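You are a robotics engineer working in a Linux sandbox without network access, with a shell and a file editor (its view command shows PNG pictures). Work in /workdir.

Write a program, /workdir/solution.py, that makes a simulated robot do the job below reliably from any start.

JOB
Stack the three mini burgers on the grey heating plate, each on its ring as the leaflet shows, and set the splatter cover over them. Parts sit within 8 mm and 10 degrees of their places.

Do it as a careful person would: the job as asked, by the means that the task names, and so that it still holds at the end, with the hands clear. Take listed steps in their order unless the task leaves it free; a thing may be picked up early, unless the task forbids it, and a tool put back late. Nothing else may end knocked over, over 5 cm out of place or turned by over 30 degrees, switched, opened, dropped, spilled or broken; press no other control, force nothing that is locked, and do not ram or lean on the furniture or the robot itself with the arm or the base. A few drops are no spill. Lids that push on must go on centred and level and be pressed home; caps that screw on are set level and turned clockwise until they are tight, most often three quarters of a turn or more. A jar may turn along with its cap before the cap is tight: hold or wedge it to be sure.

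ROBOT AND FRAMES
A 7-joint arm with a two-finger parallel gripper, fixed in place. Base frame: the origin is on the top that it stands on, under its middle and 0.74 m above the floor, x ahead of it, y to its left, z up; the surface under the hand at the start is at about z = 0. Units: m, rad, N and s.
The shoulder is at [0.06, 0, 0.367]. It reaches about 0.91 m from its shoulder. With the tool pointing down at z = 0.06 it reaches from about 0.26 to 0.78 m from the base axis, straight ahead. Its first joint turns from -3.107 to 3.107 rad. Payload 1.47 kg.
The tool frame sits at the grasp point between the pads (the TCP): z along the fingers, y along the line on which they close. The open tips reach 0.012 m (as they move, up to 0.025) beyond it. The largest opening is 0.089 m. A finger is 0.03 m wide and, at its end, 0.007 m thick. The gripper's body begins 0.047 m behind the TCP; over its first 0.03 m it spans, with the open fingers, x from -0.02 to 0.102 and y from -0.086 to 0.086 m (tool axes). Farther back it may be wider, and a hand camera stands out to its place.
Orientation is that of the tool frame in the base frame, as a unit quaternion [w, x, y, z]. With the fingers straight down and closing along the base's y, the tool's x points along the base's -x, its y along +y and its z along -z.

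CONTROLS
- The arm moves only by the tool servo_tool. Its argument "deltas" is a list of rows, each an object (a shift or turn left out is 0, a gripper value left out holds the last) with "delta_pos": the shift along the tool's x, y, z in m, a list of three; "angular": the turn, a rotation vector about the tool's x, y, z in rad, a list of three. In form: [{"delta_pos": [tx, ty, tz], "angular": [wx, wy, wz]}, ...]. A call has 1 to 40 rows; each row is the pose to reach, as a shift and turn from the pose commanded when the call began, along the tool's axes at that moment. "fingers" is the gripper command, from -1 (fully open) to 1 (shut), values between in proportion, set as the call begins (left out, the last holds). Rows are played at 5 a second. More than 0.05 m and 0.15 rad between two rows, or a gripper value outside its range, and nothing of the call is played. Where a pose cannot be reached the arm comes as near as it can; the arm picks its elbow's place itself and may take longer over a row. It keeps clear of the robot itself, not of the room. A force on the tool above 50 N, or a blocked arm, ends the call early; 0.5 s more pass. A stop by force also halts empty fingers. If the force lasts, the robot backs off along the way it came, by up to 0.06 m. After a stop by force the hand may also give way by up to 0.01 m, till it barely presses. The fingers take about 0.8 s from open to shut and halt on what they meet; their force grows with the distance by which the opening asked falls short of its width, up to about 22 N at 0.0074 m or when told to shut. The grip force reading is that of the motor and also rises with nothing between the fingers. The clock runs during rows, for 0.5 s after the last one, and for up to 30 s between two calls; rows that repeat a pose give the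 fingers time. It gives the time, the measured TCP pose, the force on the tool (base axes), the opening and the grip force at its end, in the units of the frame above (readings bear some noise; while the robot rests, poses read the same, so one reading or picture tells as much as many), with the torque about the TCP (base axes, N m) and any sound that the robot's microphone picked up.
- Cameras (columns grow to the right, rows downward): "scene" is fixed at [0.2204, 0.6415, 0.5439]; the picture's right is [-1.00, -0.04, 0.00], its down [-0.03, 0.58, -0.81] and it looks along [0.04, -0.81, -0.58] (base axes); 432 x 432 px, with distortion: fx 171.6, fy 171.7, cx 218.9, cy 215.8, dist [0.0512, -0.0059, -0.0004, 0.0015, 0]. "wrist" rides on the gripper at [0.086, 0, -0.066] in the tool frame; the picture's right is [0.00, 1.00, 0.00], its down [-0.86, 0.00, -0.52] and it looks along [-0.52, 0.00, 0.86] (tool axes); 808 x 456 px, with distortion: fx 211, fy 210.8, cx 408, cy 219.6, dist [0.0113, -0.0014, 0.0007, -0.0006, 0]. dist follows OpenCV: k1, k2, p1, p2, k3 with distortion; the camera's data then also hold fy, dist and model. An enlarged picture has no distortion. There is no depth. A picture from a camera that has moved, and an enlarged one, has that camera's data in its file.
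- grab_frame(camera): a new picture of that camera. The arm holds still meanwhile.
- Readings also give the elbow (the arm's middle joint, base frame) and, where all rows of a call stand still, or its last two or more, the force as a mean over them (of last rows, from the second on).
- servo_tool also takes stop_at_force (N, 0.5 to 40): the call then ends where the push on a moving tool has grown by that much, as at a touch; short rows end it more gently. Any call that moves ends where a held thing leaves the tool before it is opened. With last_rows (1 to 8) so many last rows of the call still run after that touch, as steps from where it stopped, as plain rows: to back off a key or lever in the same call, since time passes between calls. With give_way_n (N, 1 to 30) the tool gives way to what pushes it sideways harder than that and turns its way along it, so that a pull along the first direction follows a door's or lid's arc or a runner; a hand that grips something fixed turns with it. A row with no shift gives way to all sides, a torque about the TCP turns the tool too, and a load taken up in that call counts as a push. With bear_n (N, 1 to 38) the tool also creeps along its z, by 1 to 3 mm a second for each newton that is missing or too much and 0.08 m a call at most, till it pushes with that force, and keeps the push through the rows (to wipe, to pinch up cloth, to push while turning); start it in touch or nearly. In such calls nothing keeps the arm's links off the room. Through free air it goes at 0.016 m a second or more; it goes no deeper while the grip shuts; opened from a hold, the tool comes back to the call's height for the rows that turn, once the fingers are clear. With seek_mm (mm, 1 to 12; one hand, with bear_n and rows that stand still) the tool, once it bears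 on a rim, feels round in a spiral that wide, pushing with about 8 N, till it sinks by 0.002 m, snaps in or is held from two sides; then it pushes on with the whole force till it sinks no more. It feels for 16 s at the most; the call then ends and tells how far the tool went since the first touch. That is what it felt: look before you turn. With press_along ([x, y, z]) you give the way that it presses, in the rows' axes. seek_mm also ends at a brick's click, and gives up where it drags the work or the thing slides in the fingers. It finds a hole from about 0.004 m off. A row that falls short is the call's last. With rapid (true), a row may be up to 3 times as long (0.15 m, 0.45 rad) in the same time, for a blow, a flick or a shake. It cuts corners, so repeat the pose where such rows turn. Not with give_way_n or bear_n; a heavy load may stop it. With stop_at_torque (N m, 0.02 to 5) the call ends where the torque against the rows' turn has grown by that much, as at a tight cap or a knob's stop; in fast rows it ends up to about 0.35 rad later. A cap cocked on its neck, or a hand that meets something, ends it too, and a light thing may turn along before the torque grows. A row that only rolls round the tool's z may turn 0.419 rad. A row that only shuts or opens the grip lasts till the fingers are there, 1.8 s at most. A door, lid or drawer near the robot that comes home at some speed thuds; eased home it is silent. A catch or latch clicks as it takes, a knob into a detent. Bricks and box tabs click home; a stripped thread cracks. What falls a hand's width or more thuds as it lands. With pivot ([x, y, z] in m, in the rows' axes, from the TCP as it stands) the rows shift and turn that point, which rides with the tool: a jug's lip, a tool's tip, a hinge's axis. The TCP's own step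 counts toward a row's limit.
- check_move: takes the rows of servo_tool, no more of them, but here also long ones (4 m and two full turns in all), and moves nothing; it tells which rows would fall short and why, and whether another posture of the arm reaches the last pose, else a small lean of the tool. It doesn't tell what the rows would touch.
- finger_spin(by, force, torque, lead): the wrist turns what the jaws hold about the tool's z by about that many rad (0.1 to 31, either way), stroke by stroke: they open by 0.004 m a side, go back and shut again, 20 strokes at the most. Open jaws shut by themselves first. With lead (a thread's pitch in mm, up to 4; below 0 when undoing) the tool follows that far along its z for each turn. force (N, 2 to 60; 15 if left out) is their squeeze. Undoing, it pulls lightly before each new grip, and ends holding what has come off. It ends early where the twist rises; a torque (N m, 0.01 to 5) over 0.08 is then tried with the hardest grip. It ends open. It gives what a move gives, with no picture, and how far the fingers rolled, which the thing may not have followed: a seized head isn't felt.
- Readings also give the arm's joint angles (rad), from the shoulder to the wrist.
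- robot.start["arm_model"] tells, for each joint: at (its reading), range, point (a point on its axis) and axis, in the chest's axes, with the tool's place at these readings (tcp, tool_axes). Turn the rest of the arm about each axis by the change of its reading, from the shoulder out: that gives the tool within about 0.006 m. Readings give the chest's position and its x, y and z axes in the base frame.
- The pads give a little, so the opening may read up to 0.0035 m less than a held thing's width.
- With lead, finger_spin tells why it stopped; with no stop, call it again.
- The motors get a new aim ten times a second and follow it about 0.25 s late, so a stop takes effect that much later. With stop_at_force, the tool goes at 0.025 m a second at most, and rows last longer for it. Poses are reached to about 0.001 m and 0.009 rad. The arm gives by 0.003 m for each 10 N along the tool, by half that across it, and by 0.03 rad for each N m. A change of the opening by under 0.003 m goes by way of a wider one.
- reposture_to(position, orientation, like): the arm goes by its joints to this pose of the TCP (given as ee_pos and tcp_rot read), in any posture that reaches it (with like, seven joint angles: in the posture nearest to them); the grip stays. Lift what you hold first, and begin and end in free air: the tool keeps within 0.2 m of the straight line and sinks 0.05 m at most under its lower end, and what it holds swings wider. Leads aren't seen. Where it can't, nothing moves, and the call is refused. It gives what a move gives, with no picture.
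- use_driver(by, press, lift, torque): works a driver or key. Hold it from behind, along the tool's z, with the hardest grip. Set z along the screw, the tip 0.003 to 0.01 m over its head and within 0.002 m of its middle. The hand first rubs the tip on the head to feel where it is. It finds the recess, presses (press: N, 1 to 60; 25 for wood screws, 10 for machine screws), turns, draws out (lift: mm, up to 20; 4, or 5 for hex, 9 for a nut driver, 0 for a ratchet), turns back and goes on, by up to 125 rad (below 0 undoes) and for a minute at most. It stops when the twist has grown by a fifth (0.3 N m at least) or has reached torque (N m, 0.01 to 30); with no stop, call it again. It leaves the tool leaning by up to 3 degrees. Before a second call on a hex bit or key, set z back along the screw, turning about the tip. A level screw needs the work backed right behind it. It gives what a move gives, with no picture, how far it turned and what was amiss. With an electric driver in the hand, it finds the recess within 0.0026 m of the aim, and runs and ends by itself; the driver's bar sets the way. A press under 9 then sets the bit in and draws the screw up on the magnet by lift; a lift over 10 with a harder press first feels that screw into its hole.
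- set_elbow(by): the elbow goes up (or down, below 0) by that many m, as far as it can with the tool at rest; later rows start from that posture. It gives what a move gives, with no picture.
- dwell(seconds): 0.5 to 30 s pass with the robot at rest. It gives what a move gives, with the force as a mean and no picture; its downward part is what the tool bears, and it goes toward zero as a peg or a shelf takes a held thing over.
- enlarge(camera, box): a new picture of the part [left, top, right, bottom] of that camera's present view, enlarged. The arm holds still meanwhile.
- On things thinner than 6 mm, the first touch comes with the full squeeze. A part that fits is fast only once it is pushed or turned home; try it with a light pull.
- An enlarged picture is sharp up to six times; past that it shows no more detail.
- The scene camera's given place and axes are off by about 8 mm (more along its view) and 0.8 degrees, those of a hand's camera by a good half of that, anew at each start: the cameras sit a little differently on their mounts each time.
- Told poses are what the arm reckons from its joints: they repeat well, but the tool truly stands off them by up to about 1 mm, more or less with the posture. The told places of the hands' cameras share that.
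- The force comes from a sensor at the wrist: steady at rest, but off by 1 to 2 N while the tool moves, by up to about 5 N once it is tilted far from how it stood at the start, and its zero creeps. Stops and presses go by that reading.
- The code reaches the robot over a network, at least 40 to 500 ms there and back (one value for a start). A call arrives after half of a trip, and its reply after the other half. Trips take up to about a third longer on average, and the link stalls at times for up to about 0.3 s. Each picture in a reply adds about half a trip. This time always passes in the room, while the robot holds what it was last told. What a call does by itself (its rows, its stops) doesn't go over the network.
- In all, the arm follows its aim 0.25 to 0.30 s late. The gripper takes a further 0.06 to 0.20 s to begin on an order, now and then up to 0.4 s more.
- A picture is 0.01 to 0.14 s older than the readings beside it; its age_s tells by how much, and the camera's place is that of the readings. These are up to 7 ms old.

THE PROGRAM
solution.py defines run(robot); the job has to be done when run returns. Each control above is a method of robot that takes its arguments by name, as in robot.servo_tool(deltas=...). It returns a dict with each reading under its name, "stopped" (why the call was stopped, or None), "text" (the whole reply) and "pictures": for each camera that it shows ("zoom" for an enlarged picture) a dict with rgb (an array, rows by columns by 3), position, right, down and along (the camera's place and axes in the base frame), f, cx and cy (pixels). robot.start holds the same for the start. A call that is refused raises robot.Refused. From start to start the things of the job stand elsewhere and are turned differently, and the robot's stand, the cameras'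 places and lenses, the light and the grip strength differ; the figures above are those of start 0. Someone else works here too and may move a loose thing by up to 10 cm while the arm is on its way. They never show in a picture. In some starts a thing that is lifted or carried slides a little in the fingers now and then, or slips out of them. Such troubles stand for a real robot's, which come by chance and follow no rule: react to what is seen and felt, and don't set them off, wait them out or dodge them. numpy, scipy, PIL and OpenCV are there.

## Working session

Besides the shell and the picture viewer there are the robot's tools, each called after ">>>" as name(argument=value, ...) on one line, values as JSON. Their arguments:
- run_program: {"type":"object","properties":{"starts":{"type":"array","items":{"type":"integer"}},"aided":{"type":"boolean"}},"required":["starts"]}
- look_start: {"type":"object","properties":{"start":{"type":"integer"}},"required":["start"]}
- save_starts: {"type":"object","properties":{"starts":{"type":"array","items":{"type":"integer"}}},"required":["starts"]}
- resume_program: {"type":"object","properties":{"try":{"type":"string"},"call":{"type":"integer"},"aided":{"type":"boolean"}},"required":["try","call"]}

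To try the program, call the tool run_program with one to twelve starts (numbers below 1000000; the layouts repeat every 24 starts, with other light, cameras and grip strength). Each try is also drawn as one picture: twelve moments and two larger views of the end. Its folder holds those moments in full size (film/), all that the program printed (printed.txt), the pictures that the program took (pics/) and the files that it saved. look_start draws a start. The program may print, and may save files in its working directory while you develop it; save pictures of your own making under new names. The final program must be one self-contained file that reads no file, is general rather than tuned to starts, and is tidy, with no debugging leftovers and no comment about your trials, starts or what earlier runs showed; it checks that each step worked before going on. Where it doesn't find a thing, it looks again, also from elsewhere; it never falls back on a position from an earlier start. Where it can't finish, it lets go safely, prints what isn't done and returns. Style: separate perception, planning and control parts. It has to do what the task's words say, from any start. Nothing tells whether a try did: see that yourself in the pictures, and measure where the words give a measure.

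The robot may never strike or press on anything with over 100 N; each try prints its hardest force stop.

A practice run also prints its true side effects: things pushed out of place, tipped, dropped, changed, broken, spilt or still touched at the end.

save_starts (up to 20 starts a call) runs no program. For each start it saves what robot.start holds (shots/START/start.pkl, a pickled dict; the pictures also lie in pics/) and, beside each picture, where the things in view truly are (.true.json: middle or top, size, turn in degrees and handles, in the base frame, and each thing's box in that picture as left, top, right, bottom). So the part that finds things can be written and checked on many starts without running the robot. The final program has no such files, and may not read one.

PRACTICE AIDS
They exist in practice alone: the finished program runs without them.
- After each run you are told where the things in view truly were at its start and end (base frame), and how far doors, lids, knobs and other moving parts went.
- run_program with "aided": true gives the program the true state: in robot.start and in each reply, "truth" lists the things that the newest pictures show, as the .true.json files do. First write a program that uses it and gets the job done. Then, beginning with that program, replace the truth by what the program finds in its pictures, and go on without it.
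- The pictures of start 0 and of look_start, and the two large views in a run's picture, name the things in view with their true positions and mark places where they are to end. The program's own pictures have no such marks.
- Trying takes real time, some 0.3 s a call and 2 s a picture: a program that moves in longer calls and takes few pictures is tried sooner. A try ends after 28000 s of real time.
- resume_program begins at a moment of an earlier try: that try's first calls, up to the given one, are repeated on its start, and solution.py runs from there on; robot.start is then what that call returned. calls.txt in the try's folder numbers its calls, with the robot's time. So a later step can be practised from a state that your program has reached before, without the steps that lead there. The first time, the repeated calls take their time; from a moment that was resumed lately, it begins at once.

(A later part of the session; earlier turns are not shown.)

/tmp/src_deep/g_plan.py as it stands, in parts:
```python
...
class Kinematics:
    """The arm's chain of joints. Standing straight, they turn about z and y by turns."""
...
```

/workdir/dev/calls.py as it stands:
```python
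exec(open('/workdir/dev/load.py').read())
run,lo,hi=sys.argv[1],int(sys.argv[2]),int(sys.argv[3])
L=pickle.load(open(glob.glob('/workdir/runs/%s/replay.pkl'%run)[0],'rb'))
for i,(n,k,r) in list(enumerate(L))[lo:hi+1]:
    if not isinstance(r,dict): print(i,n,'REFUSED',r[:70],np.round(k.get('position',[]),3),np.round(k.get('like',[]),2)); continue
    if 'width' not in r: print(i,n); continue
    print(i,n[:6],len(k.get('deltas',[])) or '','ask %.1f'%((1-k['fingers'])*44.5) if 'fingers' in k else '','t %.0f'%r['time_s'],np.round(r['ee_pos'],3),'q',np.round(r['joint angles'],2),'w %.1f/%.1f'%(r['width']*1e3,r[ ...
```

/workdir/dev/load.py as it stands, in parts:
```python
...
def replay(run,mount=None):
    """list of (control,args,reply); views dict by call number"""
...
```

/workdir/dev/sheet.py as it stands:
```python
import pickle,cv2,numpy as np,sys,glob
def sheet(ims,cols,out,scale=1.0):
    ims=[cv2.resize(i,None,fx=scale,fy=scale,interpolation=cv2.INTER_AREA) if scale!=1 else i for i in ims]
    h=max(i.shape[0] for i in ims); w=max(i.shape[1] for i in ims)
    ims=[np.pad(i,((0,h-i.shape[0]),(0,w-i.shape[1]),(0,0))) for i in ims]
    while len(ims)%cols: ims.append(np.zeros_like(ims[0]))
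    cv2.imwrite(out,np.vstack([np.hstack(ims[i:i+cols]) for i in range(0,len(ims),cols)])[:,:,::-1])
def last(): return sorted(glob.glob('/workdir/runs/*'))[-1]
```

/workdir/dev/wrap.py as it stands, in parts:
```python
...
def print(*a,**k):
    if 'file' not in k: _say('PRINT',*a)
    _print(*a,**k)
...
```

```bash
cd /workdir && python dev/calls.py 022_start113 28 60; echo; python dev/calls.py 022_start110 340 353; echo; python dev/calls.py 022_start49 48 58; echo;  python dev/calls.py 022_start112 166 186
```

```text
28 grab_frame
29 servo_ 1  t 61 [0.259 0.014 0.074] q [-0.12  0.26  0.32  2.68  2.78 -0.23 -2.08] w 70.8/0.0  
30 servo_ 14  t 64 [0.259 0.014 0.033] q [ 0.14  0.4   0.08  2.67  2.7  -0.08 -1.96] w 70.8/0.1  
31 servo_ 1 ask 51.4 t 66 [0.259 0.014 0.034] q [ 0.14  0.4   0.09  2.67  2.7  -0.08 -1.96] w 51.6/2.1  
32 dwell   t 67 [0.259 0.014 0.033] q [ 0.14  0.4   0.09  2.67  2.7  -0.08 -1.96] w 51.6/1.1  
33 servo_ 3  t 68 [0.259 0.014 0.084] q [-0.23  0.22  0.44  2.7   2.77 -0.26 -2.06] w 51.6/0.9  
34 servo_ 6  t 70 [ 0.285 -0.121  0.079] q [-0.88  0.38  0.54  2.51  2.59 -0.37 -2.57] w 51.6/1.5  
35 grab_frame
36 servo_ 2  t 72 [ 0.286 -0.121  0.048] q [-0.72  0.45  0.39  2.51  2.47 -0.27 -2.44] w 51.6/1.3  
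37 servo_ 9  t 74 [ 0.285 -0.122  0.031] q [-0.62  0.5   0.3   2.5   2.43 -0.22 -2.38] w 51.6/1.1  
38 servo_ 1 ask 71.4 t 76 [ 0.285 -0.122  0.031] q [-0.62  0.5   0.3   2.5   2.43 -0.22 -2.38] w 71.2/0.0  
39 servo_ 2  t 77 [ 0.285 -0.123  0.081] q [-0.94  0.38  0.6   2.51  2.54 -0.38 -2.54] w 71.2/0.0  
40 grab_frame
41 repost   t 84 [ 0.19  -0.118  0.127] q [-0.67 -0.15 -0.13  2.88  0.05  0.87 -0.89] w 71.2/0.0  
42 grab_frame
43 servo_ 1 ask 71.4 t 86 [ 0.19  -0.118  0.127] q [-0.67 -0.14 -0.13  2.88  0.05  0.87 -0.89] w 71.2/0.0  
44 repost   t 91 [ 0.175 -0.036  0.073] q [-0.53  0.5  -0.11  2.59 -2.85 -0.51  2.18] w 71.2/0.1  
45 grab_frame
46 servo_ 1  t 93 [ 0.174 -0.04   0.074] q [-0.62  0.5  -0.1   2.59 -2.83 -0.52  2.11] w 71.2/0.0  
47 servo_ 14  t 96 [ 0.163 -0.025  0.038] q [-0.62  0.63 -0.11  2.6  -2.71 -0.4   1.95] w 71.2/0.0  
48 servo_ 1 ask 51.4 t 98 [ 0.163 -0.025  0.038] q [-0.62  0.63 -0.11  2.6  -2.71 -0.4   1.95] w 52.0/1.2  
49 dwell   t 99 [ 0.163 -0.025  0.038] q [-0.62  0.63 -0.11  2.6  -2.71 -0.4   1.95] w 52.0/0.8  
50 servo_ 2  t 100 [ 0.176 -0.044  0.082] q [-0.52  0.48 -0.22  2.58 -2.77 -0.57  2.02] w 52.0/1.6  
51 repost   t 102 [ 0.176 -0.045  0.13 ] q [-0.58  0.3  -0.13  2.61 -2.91 -0.7   2.21] w 52.0/0.9  
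52 reposture_to REFUSED it found no way there; nothing moved [ 0.317 -0.155  0.13 ] [-0.55 -0.11  0.    2.86  0.    0.39 -0.11]
53 servo_ 3  t 103 [ 0.24  -0.025  0.121] q [-0.63  0.26 -0.04  2.63 -2.65 -0.59  2.01] w 52.0/1.4  
54 servo_ 3  t 105 [ 0.3   -0.026  0.12 ] q [-0.69  0.22  0.04  2.66 -2.38 -0.47  1.8 ] w 52.0/0.8  
55 servo_ 3  t 106 [ 0.349 -0.045  0.122] q [-0.77  0.18  0.13  2.68 -2.1  -0.35  1.57] w 52.0/1.1  
56 servo_ 2  t 107 [ 0.386 -0.072  0.128] q [-0.79  0.15  0.18  2.66 -1.96 -0.24  1.51] w 52.0/0.9  
57 servo_ 2  t 108 [ 0.403 -0.108  0.135] q [-0.49  0.13 -0.1   2.6  -2.02 -0.17  1.66] w 52.0/0.6  
58 servo_ 2  t 109 [ 0.405 -0.14   0.138] q [ 0.23  0.22 -0.81  2.48 -2.26 -0.24  2.03] w 52.0/1.6  
59 servo_ 2  t 110 [ 0.391 -0.164  0.14 ] q [ 0.48  0.36 -1.08  2.4  -2.37 -0.34  2.23] w 52.0/1.4  
60 servo_ 2  t 111 [ 0.367 -0.178  0.138] q [ 0.44  0.43 -1.1   2.37 -2.43 -0.44  2.29] w 52.0/1.7  

340 servo_ 2  t 548 [0.373 0.061 0.137] q [ 0.   -0.02 -0.17  2.87 -1.45 -0.15  1.33] w 49.2/0.9  
341 servo_ 2  t 550 [0.331 0.073 0.131] q [ 0.83 -0.25 -0.93  3.05 -0.84  0.05  0.66] w 49.2/1.0  
342 servo_ 2  t 552 [0.292 0.064 0.127] q [ 0.79 -0.43 -0.94  3.11 -0.84  0.3   0.53] w 49.2/1.2  
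343 servo_ 2  t 553 [0.266 0.032 0.131] q [ 0.7  -0.59 -0.88  3.12 -0.84  0.6   0.44] w 49.2/1.7  
344 reposture_to REFUSED it found no way there; nothing moved [0.265 0.033 0.113] [ 0.58  0.13 -0.5   2.66 -2.94 -0.37  2.81]
345 servo_ 1  t 554 [0.265 0.032 0.121] q [ 0.72 -0.51 -0.89  3.12 -0.87  0.52  0.46] w 49.2/0.7  
346 servo_ 1  t 555 [0.266 0.034 0.113] q [ 0.74 -0.43 -0.92  3.12 -0.88  0.43  0.46] w 49.2/0.9  
347 grab_frame
348 servo_ 2  t 557 [0.268 0.034 0.082] q [ 1.1  -0.12 -1.12  3.06 -0.52  0.24  0.27] w 49.2/1.1  
349 servo_ 9  t 559 [0.268 0.035 0.064] q [ 1.08  0.11 -0.68  3.03  0.73  0.13 -0.55] w 49.2/1.1  
350 servo_ 1 ask 69.0 t 561 [0.268 0.034 0.063] q [ 1.08  0.11 -0.68  3.03  0.73  0.13 -0.55] w 69.2/0.0  
351 servo_ 3  t 563 [0.267 0.034 0.114] q [ 2.31  0.75 -1.76  3.    1.18  0.84 -0.83] w 69.2/0.0  
352 grab_frame
353 servo_ 1 ask 89.0 t 570 [0.267 0.034 0.114] q [ 2.3   0.75 -1.76  3.    1.18  0.84 -0.83] w 88.8/0.1  

48 servo_ 14  t 79 [0.476 0.009 0.024] q [ 0.03  0.54 -0.    2.41  0.02  0.19  0.01] w 70.3/0.0  
49 servo_ 1 ask 51.4 t 81 [0.475 0.009 0.024] q [ 0.03  0.54 -0.01  2.4   0.02  0.2   0.01] w 52.1/0.0  
50 dwell   t 82 [0.476 0.009 0.024] q [ 0.04  0.54 -0.01  2.4   0.02  0.2   0.02] w 52.4/0.4  
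51 dwell   t 83 [0.476 0.009 0.024] q [ 0.04  0.54 -0.01  2.4   0.02  0.2   0.02] w 52.4/0.8  
52 servo_ 3  t 84 [0.476 0.009 0.024] q [ 0.04  0.54 -0.01  2.4   0.02  0.2   0.01] w 52.4/0.8  stopped in row 1: the held thing left the tool; the commande
53 servo_ 3  t 85 [0.475 0.008 0.074] q [ 0.04  0.38 -0.02  2.44  0.01  0.33  0.01] w 52.4/1.0  
54 servo_ 1  t 89 [0.476 0.009 0.074] q [ 0.04  0.38 -0.02  2.44  0.01  0.33  0.02] w 52.4/0.5  
55 grab_frame
56 servo_ 2  t 90 [0.477 0.008 0.042] q [ 0.01  0.48  0.01  2.41  0.03  0.25 -0.01] w 52.4/1.2  
57 servo_ 9  t 93 [0.475 0.008 0.025] q [ 0.02  0.54  0.    2.4   0.03  0.22 -0.01] w 52.4/0.6  
58 servo_ 1 ask 71.4 t 94 [0.475 0.008 0.025] q [ 0.02  0.54  0.    2.4   0.03  0.22 -0.01] w 71.1/0.0  

166 servo_ 1  t 294 [ 0.1   -0.258  0.064] q [-1.48  0.14  0.04  2.96 -0.04  0.05 -0.09] w 71.7/0.0  
167 servo_ 14  t 297 [ 0.099 -0.258  0.023] q [-1.43  0.38 -0.01  2.91 -0.05 -0.14 -0.08] w 71.7/0.1  
168 servo_ 1 ask 52.0 t 298 [ 0.099 -0.258  0.024] q [-1.4   0.37 -0.03  2.91 -0.04 -0.13 -0.08] w 54.3/5.5  
169 dwell   t 299 [ 0.099 -0.258  0.024] q [-1.4   0.37 -0.03  2.91 -0.04 -0.13 -0.08] w 54.3/6.1  
170 servo_ 2  t 300 [ 0.099 -0.257  0.073] q [-1.47  0.08  0.04  2.98 -0.03  0.08 -0.1 ] w 54.3/5.8  
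171 reposture_to REFUSED it found no way there; nothing moved [ 0.257 -0.222  0.096] [-0.71  0.12  0.2   2.84  1.46 -0.11 -1.43]
172 servo_ 2  t 302 [ 0.134 -0.271  0.079] q [-1.5   0.09  0.19  2.95  0.08  0.05 -0.23] w 54.3/5.9  
173 servo_ 2  t 303 [ 0.17  -0.274  0.087] q [-1.5   0.09  0.31  2.95  0.1  -0.02 -0.3 ] w 54.3/6.5  
174 servo_ 2  t 304 [ 0.203 -0.268  0.09 ] q [-1.39  0.09  0.31  2.96  0.07 -0.07 -0.3 ] w 54.3/5.7  
175 servo_ 2  t 305 [ 0.232 -0.251  0.094] q [-1.09  0.08  0.16  2.98  0.15 -0.11 -0.38] w 54.3/5.8  
176 servo_ 2  t 306 [ 0.256 -0.222  0.096] q [-0.71  0.06  0.02  3.    0.42 -0.14 -0.56] w 54.3/5.8  
177 reposture_to REFUSED it found no way there; nothing moved [0.243 0.061 0.096] [ 0.04  0.16  0.36  2.7   2.94 -0.3  -2.76]
178 servo_ 2  t 307 [ 0.273 -0.182  0.096] q [-0.5   0.04  0.03  3.04  0.64 -0.16 -0.7 ] w 54.3/5.9  
179 servo_ 3  t 309 [ 0.282 -0.133  0.095] q [ 0.58  0.08 -0.68  2.97  1.31 -0.09 -1.15] w 54.3/5.6  
180 servo_ 3  t 310 [ 0.28  -0.074  0.094] q [ 1.74  0.27 -1.54  3.04  1.3   0.14 -0.97] w 54.3/5.7  
181 servo_ 3  t 312 [ 0.273 -0.039  0.094] q [ 1.98  0.69 -1.52  3.04  1.52  0.58 -1.  ] w 54.3/5.8  
182 servo_ 29  t 319 [ 0.274 -0.039  0.062] q [ 1.7   0.73 -1.21  2.96  1.78  0.58 -1.19] w 54.3/6.1  stopped in row 10: the force on the tool changed by as much 
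183 servo_ 1 ask 72.0 t 320 [ 0.274 -0.039  0.062] q [ 1.7   0.73 -1.2   2.96  1.79  0.58 -1.19] w 71.7/0.1  
184 servo_ 1 ask 89.0 t 321 [ 0.274 -0.039  0.062] q [ 1.7   0.73 -1.2   2.96  1.79  0.58 -1.19] w 88.8/0.1  
185 repost   t 324 [ 0.269 -0.032  0.129] q [ 0.79  0.02 -0.76  2.71  2.91 -0.36 -2.87] w 88.8/0.0  
186 repost   t 326 [ 0.397 -0.234  0.214] q [ 0.06 -0.13 -0.52  2.62  1.94 -0.01 -1.92] w 88.8/0.0  
```

```bash
cd /workdir && cat dev/simplan.py dev/refused.py; python dev/refused.py 022 | cut -c1-200 | head -50
```

```text
"""offline run of the job's planning with perfect perception. usage: simplan.py run-globs"""
exec(open('/workdir/dev/load.py').read())
KN={k.name:k for k in NAMES.values()}; KN['stand']=STAND
def load_scene(d,n=1):
    sc=Scene()
    for name,pose in pickle.load(open(d+'/scene%d.pkl'%n,'rb')):
        if name=='table': sc.table=pose; continue
        t=Thing(KN[name],pose)
        if t.kind in PARTS: sc.loose.append(t)
        elif t.kind is PLATE: sc.plate=t
        elif t.kind is COVER: sc.cover=t
        elif t.kind is LEAFLET: sc.leaflet=t
        elif t.kind is not STAND: sc.boards.append(t)
    return sc
class FakeArm:
    def __init__(s,K): s.K=K; s.tool=hand_out(0,.44,.39,.45); s.joints=K.solve(s.tool); s.opening=.089; s.reading={'stopped':None}; s.log=[]
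    def slide(s,g):
        q=s.K.solve(g,s.joints); s.tool=g
        if q is not None and not is_like(q,s.joints): s.log.append('X!')
        if q is None: s.log.append('X')
        else: s.joints=q; s.log.append('s')
        return True
    def feel_to(s,g): s.slide(g); return 0.0
    def swing(s,t,q): s.tool,s.joints=t,q; s.log.append('W'); return True
    def set_fingers(s,o,settle=0): s.opening=o+.002*settle
    def grip(s,k): s.opening=k.width
    def holds(s): return True
    def look(s): return None
follow_parts=lambda *a: None; locate_held=lambda v,k,p: p
class Sim(Job):
    def find(s,t,v): return True
    def check_place(s,v,g): pass
    def drop_disturbed(s,v): return False
    def survey(s): raise SystemExit
    def approach(s,t,g):
        r=Job.approach(s,t,g); s.info='%-14s %s tilt %2.0f grip tw %5.2f ln %5.2f'%(t.kind.name,t.pose[:2,3].round(2),np.degrees(tilt_of(t.pose)),twist_of(r),np.arcsin((inverse(t.pose)@r)[2,0])); return r
    def let_go(s):
        s.info+=' | put tw %5.2f q %s'%(twist_of(s.arm.tool),s.arm.joints.round(1)); Job.let_go(s)
def simulate(d,verbose):
    class R: start=pickle.load(open('/workdir/shots/0/start.pkl','rb'))
    j=Sim(R); j.scene=j.planner.scene=load_scene(d); j.arm=FakeArm(j.planner.kinematics); t00=time.time(); n=0; mx=0
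    while not j.covered and n<30:
        t0=time.time(); j.arm.log=[]; n+=1; j.info=''
        try: j.step()
        except Trouble as e: print(os.path.basename(d),'move',n,'TROUBLE',e,j.info); return j
        if verbose: print(n,j.info,''.join(j.arm.log),'%.1fs'%(time.time()-t0))
        elif 'X' in j.arm.log: print('   unreachable',n,j.info,''.join(j.arm.log))
    print(os.path.basename(d),'moves',n,'covered',j.covered,'cpu %.0f'%(time.time()-t00)); return j
if sys.argv[0].endswith('simplan.py'):
    for a in sys.argv[1:]:
        for d in sorted(glob.glob('/workdir/runs/%s*'%a)):
            if os.path.exists(d+'/scene1.pkl'): simulate(d,'-v' in sys.argv)
exec(open('/workdir/dev/load.py').read())
ok=[];bad=[]
for d in sorted(sum((glob.glob('/workdir/runs/%s*'%a) for a in sys.argv[1:]),[])):
    L=pickle.load(open(d+'/replay.pkl','rb')); K=Kinematics(L[0][2]); prev=None
    for i,(n,k,r) in enumerate(L):
        if n=='reposture_to':
            a,b=np.array(prev['joint angles']),np.array(k['like'])
            P=np.array([K.chain(q)[0][:3,3] for q in np.linspace(a,b,15)])
            sink=min(P[0,2],P[-1,2])-P[:,2].min(); u=(P[-1]-P[0]); u/=np.linalg.norm(u)+1e-9
            dev=np.linalg.norm(np.cross(P-P[0],u),axis=1).max()
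            row=(d[-7:].replace('start',''),i,a,b,sink,dev)
            if isinstance(r,str): bad.append(row)
            elif not r['stopped']: ok.append(row+(np.array(r['joint angles']),r['time_s']-prev['time_s']))
        if isinstance(r,dict) and 'ee_pos' in r: prev=r
np.set_printoptions(precision=1)
print(len(ok),len(bad))
for r in bad: print(r[0],r[1],r[2],r[3],'sink %.3f dev %.3f'%r[4:6])
print('ok with big wrist change')
big=[r for r in ok if abs(r[2][4]-r[3][4])>1.3]
print(len(big))
for r in big[::max(1,len(big)//25)]: print(r[0],r[1],r[2],r[3],'sink %.3f dev %.3f'%r[4:6],'miss %.2f dt %.1f'%(np.abs(r[6]-r[3]).max(),r[7]))
miss=np.array([np.abs(r[6]-r[3]).max() for r in ok]); print('miss pct',np.percentile(miss,[50,90,99,100]).round(2).tolist())
for r in sorted(ok,key=lambda r:-np.abs(r[6]-r[3]).max())[:8]: print(r[0],r[1],r[2],r[3],r[6])
920 63
tart109 178 [-0.8  0.4 -0.   2.1  0.   0.6  0.7] [-0.5  0.1  0.7  2.6  3.  -0.4 -2.8] sink 0.002 dev 0.172
tart109 191 [-0.2 -0.5  0.5  3.1  0.5  0.5 -0.1] [-0.1  0.2  0.4  2.6  3.  -0.4 -2.8] sink 0.000 dev 0.106
tart110 125 [-1.4  0.3 -0.   2.6  0.   0.2 -0.1] [-0.5  0.2  0.3  2.6  3.  -0.3 -2.9] sink 0.000 dev 0.097
tart110 157 [-1.   0.3  0.   2.3 -0.   0.5  0. ] [-0.6  0.1  0.9  2.7  3.  -0.4 -2.7] sink 0.003 dev 0.172
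tart110 168 [-0.1 -0.5  0.4  3.1  0.4  0.5 -0.1] [-0.1  0.2  0.3  2.6  3.  -0.3 -2.7] sink 0.000 dev 0.101
tart110 189 [-0.5 -0.1  0.1  2.9  0.   0.4  0.3] [ 0.5  0.1 -0.8  2.6 -3.  -0.4  2.7] sink 0.003 dev 0.128
tart110 200 [ 0.4 -0.6 -1.   3.1 -1.   0.7  0.4] [ 0.1  0.2 -0.4  2.6 -3.  -0.4  2.7] sink 0.000 dev 0.114
tart110 239 [-0.4 -0.1  0.1  2.9  0.   0.4  0.5] [-0.7  0.1  0.9  2.7  2.9 -0.4 -2.7] sink 0.003 dev 0.066
tart110 251 [-0.1 -0.5  0.4  3.2  0.4  0.5 -0. ] [-0.2  0.2  0.4  2.7  2.9 -0.4 -2.7] sink 0.000 dev 0.104
tart110 305 [-0.9  1.  -0.   1.2  0.   1.   0.1] [-1.1  0.1  0.9  2.7  3.  -0.4 -2.6] sink 0.000 dev 0.226
tart110 316 [-0.5 -0.5  0.4  3.2  0.4  0.5  0. ] [-0.7  0.1  0.5  2.7  3.  -0.4 -2.6] sink 0.000 dev 0.106
tart110 338 [-0.1 -0.  -0.2  2.8 -1.5 -0.   1.4] [ 1.   0.1 -0.9  2.7 -2.9 -0.4  2.8] sink 0.003 dev 0.062
tart110 344 [ 0.7 -0.6 -0.9  3.1 -0.8  0.6  0.4] [ 0.6  0.1 -0.5  2.7 -2.9 -0.4  2.8] sink 0.000 dev 0.108
tart111 71 [ 0.4  0.   0.2  2.7  1.4 -0.  -1.3] [-0.4  0.1  0.7  2.6  2.9 -0.5 -2.8] sink 0.003 dev 0.062
tart111 318 [ 0.6 -0.1 -0.   2.9 -0.   0.4 -0.8] [-0.1  0.   0.1  2.7 -2.8 -0.4  1.5] sink 0.000 dev 0.077
tart112 54 [-1.8 -0.2  1.4  2.8 -2.6 -0.5 -2.5] [-1.4 -0.2  0.   3.   0.   0.4  0.4] sink 0.001 dev 0.166
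tart112 106 [ 1.2  0.7  0.1  1.7 -0.   0.8 -0.1] [ 1.2 -0.1 -1.3  2.8  3.  -0.4 -2.7] sink 0.000 dev 0.322
tart112 135 [-1.1  0.1  0.   2.9 -0.   0.2 -0. ] [-0.5  0.1  0.4  2.8  2.9 -0.3 -3. ] sink 0.000 dev 0.064
tart112 171 [-1.5  0.1  0.   3.  -0.   0.1 -0.1] [-0.7  0.1  0.2  2.8  1.5 -0.1 -1.4] sink 0.000 dev 0.035
tart112 177 [-0.7  0.1  0.   3.   0.4 -0.1 -0.6] [ 0.   0.2  0.4  2.7  2.9 -0.3 -2.8] sink 0.001 dev 0.035
tart112 220 [-0.3 -0.3 -0.   2.8  0.1  0.9  0.3] [-0.5 -0.   0.3  2.7 -2.7 -0.6  0.7] sink 0.001 dev 0.157
tart112 276 [-0.5  0.2 -0.   2.5  0.   0.5  1.1] [-0.9  0.1  1.3  2.7  2.9 -0.4 -2.5] sink 0.003 dev 0.110
tart112 289 [ 1.  -0.9 -1.1  3.1 -1.1  0.9  1.1] [-0.1  0.1  0.5  2.7  2.9 -0.3 -2.5] sink 0.000 dev 0.170
tart112 316 [-0.5  0.3  0.1  2.3  0.   0.3 -0.2] [-0.4 -0.2  0.1  2.9 -2.9 -0.3  2.8] sink 0.000 dev 0.101
tart112 326 [ 0.2 -0.4 -0.7  3.1 -1.3  0.1  0.8] [-0.4 -0.1  0.1  2.9 -2.9 -0.2  2.8] sink 0.000 dev 0.019
tart112 338 [-0.1 -0.1 -0.4  3.  -2.4 -0.1  2. ] [-0.4 -0.2  0.1  2.9 -3.  -0.3  2.8] sink 0.000 dev 0.012
tart112 342 [-0.8 -0.2  0.4  2.9 -2.7 -0.3  2.4] [-0.4  0.3 -0.   2.3  0.1  0.3 -0.3] sink 0.000 dev 0.087
tart112 394 [-0.5  0.3  0.   2.3  0.1  0.4 -0.2] [-0.4 -0.2  0.1  2.9 -2.9 -0.3  2.8] sink 0.000 dev 0.101
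tart112 404 [ 0.3 -0.4 -0.9  3.1 -1.3  0.2  0.8] [-0.3 -0.1  0.1  2.9 -2.9 -0.2  2.8] sink 0.000 dev 0.013
tart112 453 [-0.7  0.5 -0.   2.2 -0.3  0.3  1.1] [-0.4 -0.2  0.1  2.9 -3.  -0.3  2.8] sink 0.000 dev 0.139
tart112 504 [-0.3 -0.1  0.1  2.9  0.   0.4  0.2] [-1.   0.1  1.4  2.7  2.9 -0.4 -2.5] sink 0.004 dev 0.058
tart112 515 [ 2.  -0.5 -1.4  2.8  2.2 -0.6 -1.5] [-0.3  0.1  0.7  2.7  2.9 -0.4 -2.5] sink 0.000 dev 0.054
tart112 554 [ 0.6  0.4  0.   2.2 -0.   0.4  0.1] [ 0.6 -0.1 -0.2  2.9  2.9 -0.3 -2.7] sink 0.000 dev 0.095
tart113 52 [-0.6  0.3 -0.1  2.6 -2.9 -0.7  2.2] [-0.5 -0.1  0.   2.9  0.   0.4 -0.1] sink 0.011 dev 0.107
tart114 77 [ 1.   0.8  0.   1.4 -0.   0.9 -0.1] [ 1.1  0.1 -0.5  2.6 -3.  -0.5  2.9] sink 0.003 dev 0.134
tart114 88 [ 0.3 -0.4  0.4  3.1  0.3  0.4 -0.3] [ 0.7  0.3 -0.2  2.6 -3.  -0.3  2.9] sink 0.000 dev 0.128
tart114 111 [ 0.7  0.2 -0.   2.5  0.   0.5  0.2] [-0.3 -0.2  0.5  2.9 -2.9 -0.3  3. ] sink 0.000 dev 0.057
tart114 122 [-0.7 -0.3  0.7  2.9 -2.5 -0.3  2.4] [-0.   0.   0.   2.9 -2.4 -0.   2.3] sink 0.000 dev 0.015
tart114 144 [-0.5 -0.   0.1  2.8 -1.5  0.  -1.3] [ 0.3  0.1 -0.2  2.6 -3.  -0.5 -2.8] sink 0.002 dev 0.081
tart114 298 [-0.2  0.2  0.   2.5 -0.   0.5 -0.9] [ 0.6  0.1 -0.   2.7  2.9 -0.5  2.5] sink 0.001 dev 0.080
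tart114 410 [ 0.5  0.2  0.1  2.5 -1.3 -0.1  0.5] [-0.2 -0.   0.2  2.8 -2.7 -0.4  1.2] sink 0.000 dev 0.020
tart118 113 [ 0.4 -0.1 -0.6  2.9  2.9 -0.4 -2.9] [ 0.6 -0.2 -0.   2.9 -0.   0.4 -0.8] sink 0.002 dev 0.147
tart118 124 [ 2.6 -0.8 -1.7  2.5  2.  -0.8 -2.8] [ 0.6 -0.  -0.   2.9 -0.   0.2 -0.8] sink 0.000 dev 0.172
50 34 [ 0.2 -0.2 -0.   2.9 -0.   0.6  0.2] [-0.2  0.1  0.2  2.6  2.9 -0.5  2.8] sink 0.002 dev 0.151
50 101 [ 0.2  0.1 -0.   2.6  0.   0.4 -0.9] [ 0.   0.1 -0.7  2.6 -3.  -0.4  2.8] sink 0.003 dev 0.100
50 191 [ 0.5  0.1 -0.9  2.6  1.9 -0.1 -1.8] [ 1.3 -0.1 -1.4  2.7  2.9 -0.4 -2.8] sink 0.000 dev 0.011
50 232 [-0.8  0.5  0.   2.   0.   0.7  0.7] [ 0.1  0.1 -0.8  2.6 -3.  -0.4  2.3] sink 0.002 dev 0.088
50 263 [-0.8  0.7 -0.   1.7  0.   0.8  0.6] [-1.7 -0.1  1.4  2.7 -2.9 -0.4  2.7] sink 0.000 dev 0.232
50 298 [-1.2  0.2 -0.3  2.8  0.2  0.4 -0. ] [-0.4  0.2 -0.   2.6 -2.9 -0.5 -2.7] sink 0.000 dev 0.177
```

```bash
cd /workdir && cat > /tmp/flip.py <<'EOF'
exec(open('/workdir/dev/load.py').read())
rows=[]
for d in sorted(sum((glob.glob('/workdir/runs/%s*'%a) for a in ('016','018','019','020','021','022')),[])):
    L=pickle.load(open(d+'/replay.pkl','rb')); K=Kinematics(L[0][2]); prev=None
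    for i,(n,k,r) in enumerate(L):
        if n=='reposture_to':
            a,b=np.array(prev['joint angles']),np.array(k['like'])
            rows.append((d[-12:],i,a,b,not isinstance(r,str),np.array(r['joint angles']) if not isinstance(r,str) else None,prev['width'],(r['time_s']-prev['time_s']) if not isinstance(r,str) else 0))
        if isinstance(r,dict) and 'ee_pos' in r: prev=r
pickle.dump(rows,open('/tmp/flips.pkl','wb'))
print(K.limits.T); print(K.upper_arm,K.forearm,K.hand,K.shoulder); print(len(rows),sum(not r[4] for r in rows))
EOF
python /tmp/flip.py; cat > /tmp/flip2.py <<'EOF'
exec(open('/workdir/dev/load.py').read())
rows=pickle.load(open('/tmp/flips.pkl','rb'))
import collections
c=collections.Counter()
def cls(q): return 'N' if abs(q[4])<.8 else 'M' if abs(q[4])<2.3 else 'F'
for r in rows: c[cls(r[2])+cls(r[3]),r[4]]+=1
for k in sorted({k[0] for k in c}): print(k,c[k,True],c[k,False])
np.set_printoptions(precision=2)
for lo,hi in ((2.3,2.6),(2.6,2.8),(2.8,2.9),(2.9,2.95),(2.95,3.0),(3.0,3.1)):
    s=[r for r in rows if lo<=abs(r[3][4])<hi]; print('target |q5|',lo,hi,sum(r[4] for r in s),sum(not r[4] for r in s))
print('accepted N->F')
for r in [r for r in rows if r[4] and cls(r[2])=='N' and cls(r[3])=='F'][::4]: print(r[2],r[3],r[5],'%.1f'%r[7])
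print('refused not to F')
for r in [r for r in rows if not r[4] and cls(r[3])!='F']: print(r[0],r[1],r[2],r[3])
EOF
python /tmp/flip2.py
```

```text
[[-3.0543 -2.0246 -3.0543 -0.0524 -3.0543 -1.6581 -3.0543]
 [ 3.0543  2.0595  3.0543  3.1591  3.0543  3.1067  3.0543]]
[ 0.0525 -0.      0.293 ] [-0.0775 -0.      0.3425] [-0.076  -0.      0.2468] [0.06   0.0001 0.3668]
3581 123
FF 73 2
FM 28 3
FN 33 17
MF 24 19
MM 39 4
MN 67 11
NF 23 56
NM 35 8
NN 3136 3
target |q5| 2.3 2.6 8 2
target |q5| 2.6 2.8 5 6
target |q5| 2.8 2.9 4 2
target |q5| 2.9 2.95 66 36
target |q5| 2.95 3.0 37 31
target |q5| 3.0 3.1 0 0
accepted N->F
[ 0.28 -0.59  0.01  3.02  0.01  0.71  0.8 ] [-0.04  0.25  0.18  2.67  2.94 -0.23 -2.14] [-0.15  0.26  0.37  2.69  2.73 -0.23 -1.87] 4.3
[-0.92 -0.15  0.12  2.88  0.1   0.88 -0.93] [-0.65  0.49 -0.01  2.59 -2.91 -0.51  2.22] [-0.59  0.49 -0.09  2.59 -2.85 -0.51  2.15] 4.5
[-1.06 -0.26 -0.07  3.    0.16  0.52  0.56] [-1.17  0.13 -0.25  2.63 -2.96 -0.53 -2.89] [-1.17  0.13 -0.26  2.63 -2.95 -0.53 -2.9 ] 5.1
[ 0.76  0.14  0.05  2.54 -0.02  0.46  0.04] [ 0.11  0.12 -0.66  2.61 -2.97 -0.44  2.7 ] [ 0.17  0.12 -0.73  2.61 -2.95 -0.45  2.67] 4.6
[-0.13 -0.32 -0.06  2.96 -0.23  0.61 -0.7 ] [ 0.11  0.12 -0.01  2.64  2.95 -0.51  2.62] [ 0.1   0.12 -0.01  2.64  2.95 -0.51  2.63] 5.1
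[ 0.65 -0.17 -0.05  2.92 -0.01  0.41 -0.01] [ 0.96 -0.11 -0.74  2.83  2.95 -0.4  -2.48] [ 1.05 -0.12 -0.82  2.83  2.92 -0.4  -2.44] 4.7
refused not to F
/016_start17 57 [-0.6   0.29 -0.1   2.62 -2.92 -0.69  2.18] [-0.54 -0.1  -0.    2.85 -0.    0.39 -0.25]
/016_start17 66 [ 0.28  0.45 -1.02  2.37 -2.46 -0.63  2.17] [-0.56  0.11 -0.15  2.54  0.01  0.79 -0.04]
/016_start17 74 [ 0.1   0.95 -1.15  2.06 -2.29 -1.14  2.27] [-0.65  0.24 -0.07  2.54  0.01  0.66 -0.04]
/016_start22 206 [ 0.26  0.11 -0.71  2.88 -2.73 -0.19  2.27] [ 0.62 -0.01 -0.01  2.94 -0.    0.21 -0.8 ]
s/018_start1 158 [-0.57 -0.63  0.5   3.13 -0.32  0.53  1.7 ] [ 0.28  0.31  0.01  2.8   1.91 -0.46 -0.06]
/018_start17 49 [-0.65  0.28 -0.06  2.63 -2.92 -0.68  2.21] [-0.53 -0.1  -0.    2.85 -0.    0.39 -0.23]
/018_start17 58 [ 0.27  0.44 -1.    2.38 -2.47 -0.62  2.19] [-0.63  0.11 -0.08  2.53  0.    0.8  -0.05]
/018_start17 66 [ 0.09  0.95 -1.13  2.05 -2.3  -1.15  2.29] [-0.68  0.24 -0.04  2.53  0.01  0.67 -0.05]
/018_start17 261 [ 0.28 -0.25 -0.05  2.94 -0.09  0.6  -0.21] [-0.53  0.01  0.99  3.   -0.07  0.29 -0.  ]
/018_start17 266 [ 0.36  0.01  0.11  2.99 -0.02  0.29 -0.04] [-0.53  0.01  0.98  3.   -0.07  0.29 -0.  ]
/018_start17 352 [-0.89  0.2  -0.08  2.23 -1.99 -0.79  1.04] [-0.59 -0.17 -0.    2.37 -0.    0.95  0.8 ]
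/018_start17 358 [ 0.37  0.95 -1.6   1.89 -2.17 -1.41  3.06] [-0.26  0.52 -0.56  2.02 -1.27  0.1   2.91]
s/018_start7 117 [ 0.25  0.29 -0.05  2.83  0.99 -0.27 -0.36] [ 0.69 -0.06 -0.01  3.   -0.    0.2  -0.01]
/019_start49 255 [-0.69 -0.01  0.14  2.91  0.67 -0.01  0.07] [ 0.    0.09 -0.14  2.96  1.38 -0.41 -0.22]
/019_start52 31 [ 0.05  0.26 -0.38  2.65 -2.76 -0.27  2.47] [ 0.72  0.28 -0.01  2.6   0.    0.26  0.18]
/019_start57 116 [-1.16  0.12 -0.26  2.63 -2.96 -0.53 -2.89] [-0.48 -0.16  0.02  2.88  0.    0.58 -0.01]
/019_start58 211 [-1.03  1.09 -0.    1.22 -0.43  0.47  0.83] [-0.6   0.37  0.02  2.41  1.84 -0.39 -0.93]
/019_start58 255 [-1.06 -0.11 -0.01  2.86 -0.01  0.39  0.25] [-0.4   0.26  0.07  2.94  0.93 -0.65  0.06]
/019_start58 281 [-1.49 -0.12  1.37  2.76 -2.84 -0.42  2.73] [-0.59 -0.11 -0.05  2.9  -0.    0.35  0.15]
/019_start59 159 [-0.9   0.1   0.07  2.95 -0.05  0.09  0.01] [-0.25  0.14  0.19  2.8   1.44 -0.11 -1.4 ]
/019_start60 68 [ 0.94  0.09 -0.93  2.66 -2.94 -0.43  2.97] [ 0.08  0.01 -0.45  2.73 -1.47 -0.02  1.26]
/019_start60 74 [ 0.84  0.2  -1.17  2.54 -2.18 -0.2   2.09] [-0.77 -0.06  0.04  2.81  0.    0.39 -0.44]
/019_start60 82 [ 0.17  0.59 -1.17  2.36 -2.25 -0.72  1.78] [-0.72  0.15 -0.01  2.8   0.    0.18 -0.44]
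/019_start60 86 [-0.17  0.41 -0.72  2.52 -1.34 -0.32  0.91] [-0.72  0.15 -0.01  2.8   0.    0.18 -0.44]
/019_start60 88 [-0.27  0.38 -0.62  2.5  -1.43 -0.23  0.98] [-0.72  0.15 -0.01  2.8   0.    0.18 -0.44]
/019_start67 68 [ 1.05  0.12 -0.82  2.62 -2.92 -0.44  2.66] [ 0.25 -0.04 -0.41  2.79 -1.46 -0.03  1.32]
/019_start67 73 [ 1.06  0.14 -1.13  2.55 -2.4  -0.18  2.4 ] [-0.55 -0.2  -0.    2.95 -0.    0.39 -0.01]
/019_start67 81 [ 0.47  0.48 -1.26  2.51 -2.32 -0.64  2.22] [-0.04  0.27 -0.63  2.72 -1.16 -0.25  1.1 ]
/019_start67 85 [ 0.09  0.31 -0.78  2.69 -1.29 -0.31  1.24] [-0.55  0.06  0.    2.94 -0.    0.14 -0.01]
/019_start68 103 [ 0.69  0.2  -0.6   2.74 -2.67 -0.26  2.52] [ 0.86  0.15 -0.    2.71  0.    0.28  0.08]
/019_start68 129 [ 0.36  0.09 -1.2   2.69 -2.94 -0.43  2.9 ] [ 1.01  0.2  -0.02  2.46  0.    0.49  0.22]
/019_start68 138 [ 1.7   0.84 -1.04  1.94 -2.21 -0.94  2.56] [ 1.    0.3  -0.01  2.46  0.    0.39  0.22]
022_start112 54 [-1.8  -0.23  1.38  2.79 -2.62 -0.45 -2.46] [-1.42 -0.24  0.    2.99  0.    0.4   0.41]
022_start112 171 [-1.47  0.08  0.04  2.98 -0.03  0.08 -0.1 ] [-0.71  0.12  0.2   2.84  1.46 -0.11 -1.43]
022_start112 342 [-0.81 -0.23  0.41  2.94 -2.66 -0.29  2.36] [-0.41  0.34 -0.02  2.3   0.12  0.32 -0.27]
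022_start113 52 [-0.58  0.3  -0.13  2.61 -2.91 -0.7   2.21] [-0.55 -0.11  0.    2.86  0.    0.39 -0.11]
022_start118 113 [ 0.38 -0.14 -0.55  2.87  2.95 -0.39 -2.87] [ 0.6  -0.18 -0.    2.94 -0.    0.38 -0.8 ]
022_start118 124 [ 2.61 -0.75 -1.71  2.55  2.03 -0.85 -2.75] [ 0.6  -0.01 -0.    2.93 -0.    0.21 -0.8 ]
/022_start56 71 [-0.14  0.11  0.93  2.64  2.92 -0.43 -2.94] [-0.74 -0.03  0.05  2.78  0.    0.39 -0.18]
/022_start56 269 [-1.35  1.   -0.02  1.27  0.11  0.78 -0.08] [-0.95  0.05  0.01  2.94 -0.77 -0.17  0.35]
/022_start59 167 [-0.87  0.09  0.04  2.95 -0.07  0.09  0.03] [-0.24  0.15  0.18  2.8   1.43 -0.11 -1.39]
/022_start60 72 [-0.83  0.11  0.99  2.65  2.93 -0.43 -2.79] [-0.74 -0.06  0.    2.81  0.    0.4   0.08]
/022_start60 273 [-1.15  1.01  0.01  1.33  0.24  0.2  -0.31] [-1.32  0.32 -0.01  2.76 -1.9  -0.62  0.1 ]
/022_start60 282 [-3.    1.46  1.24  2.94 -1.52  0.9  -0.68] [-2.61  0.03  1.37  2.65 -2.28 -0.78  0.71]
/022_start60 288 [-3.06  1.46  1.44  2.93 -1.63  0.74 -0.49] [-2.91 -0.07  1.52  2.78 -1.74 -0.74  0.16]
/022_start60 295 [-2.2   0.69  0.77  2.85 -1.67 -0.15 -0.21] [-1.31  0.37 -0.02  2.77 -1.83 -0.61 -0.  ]
```

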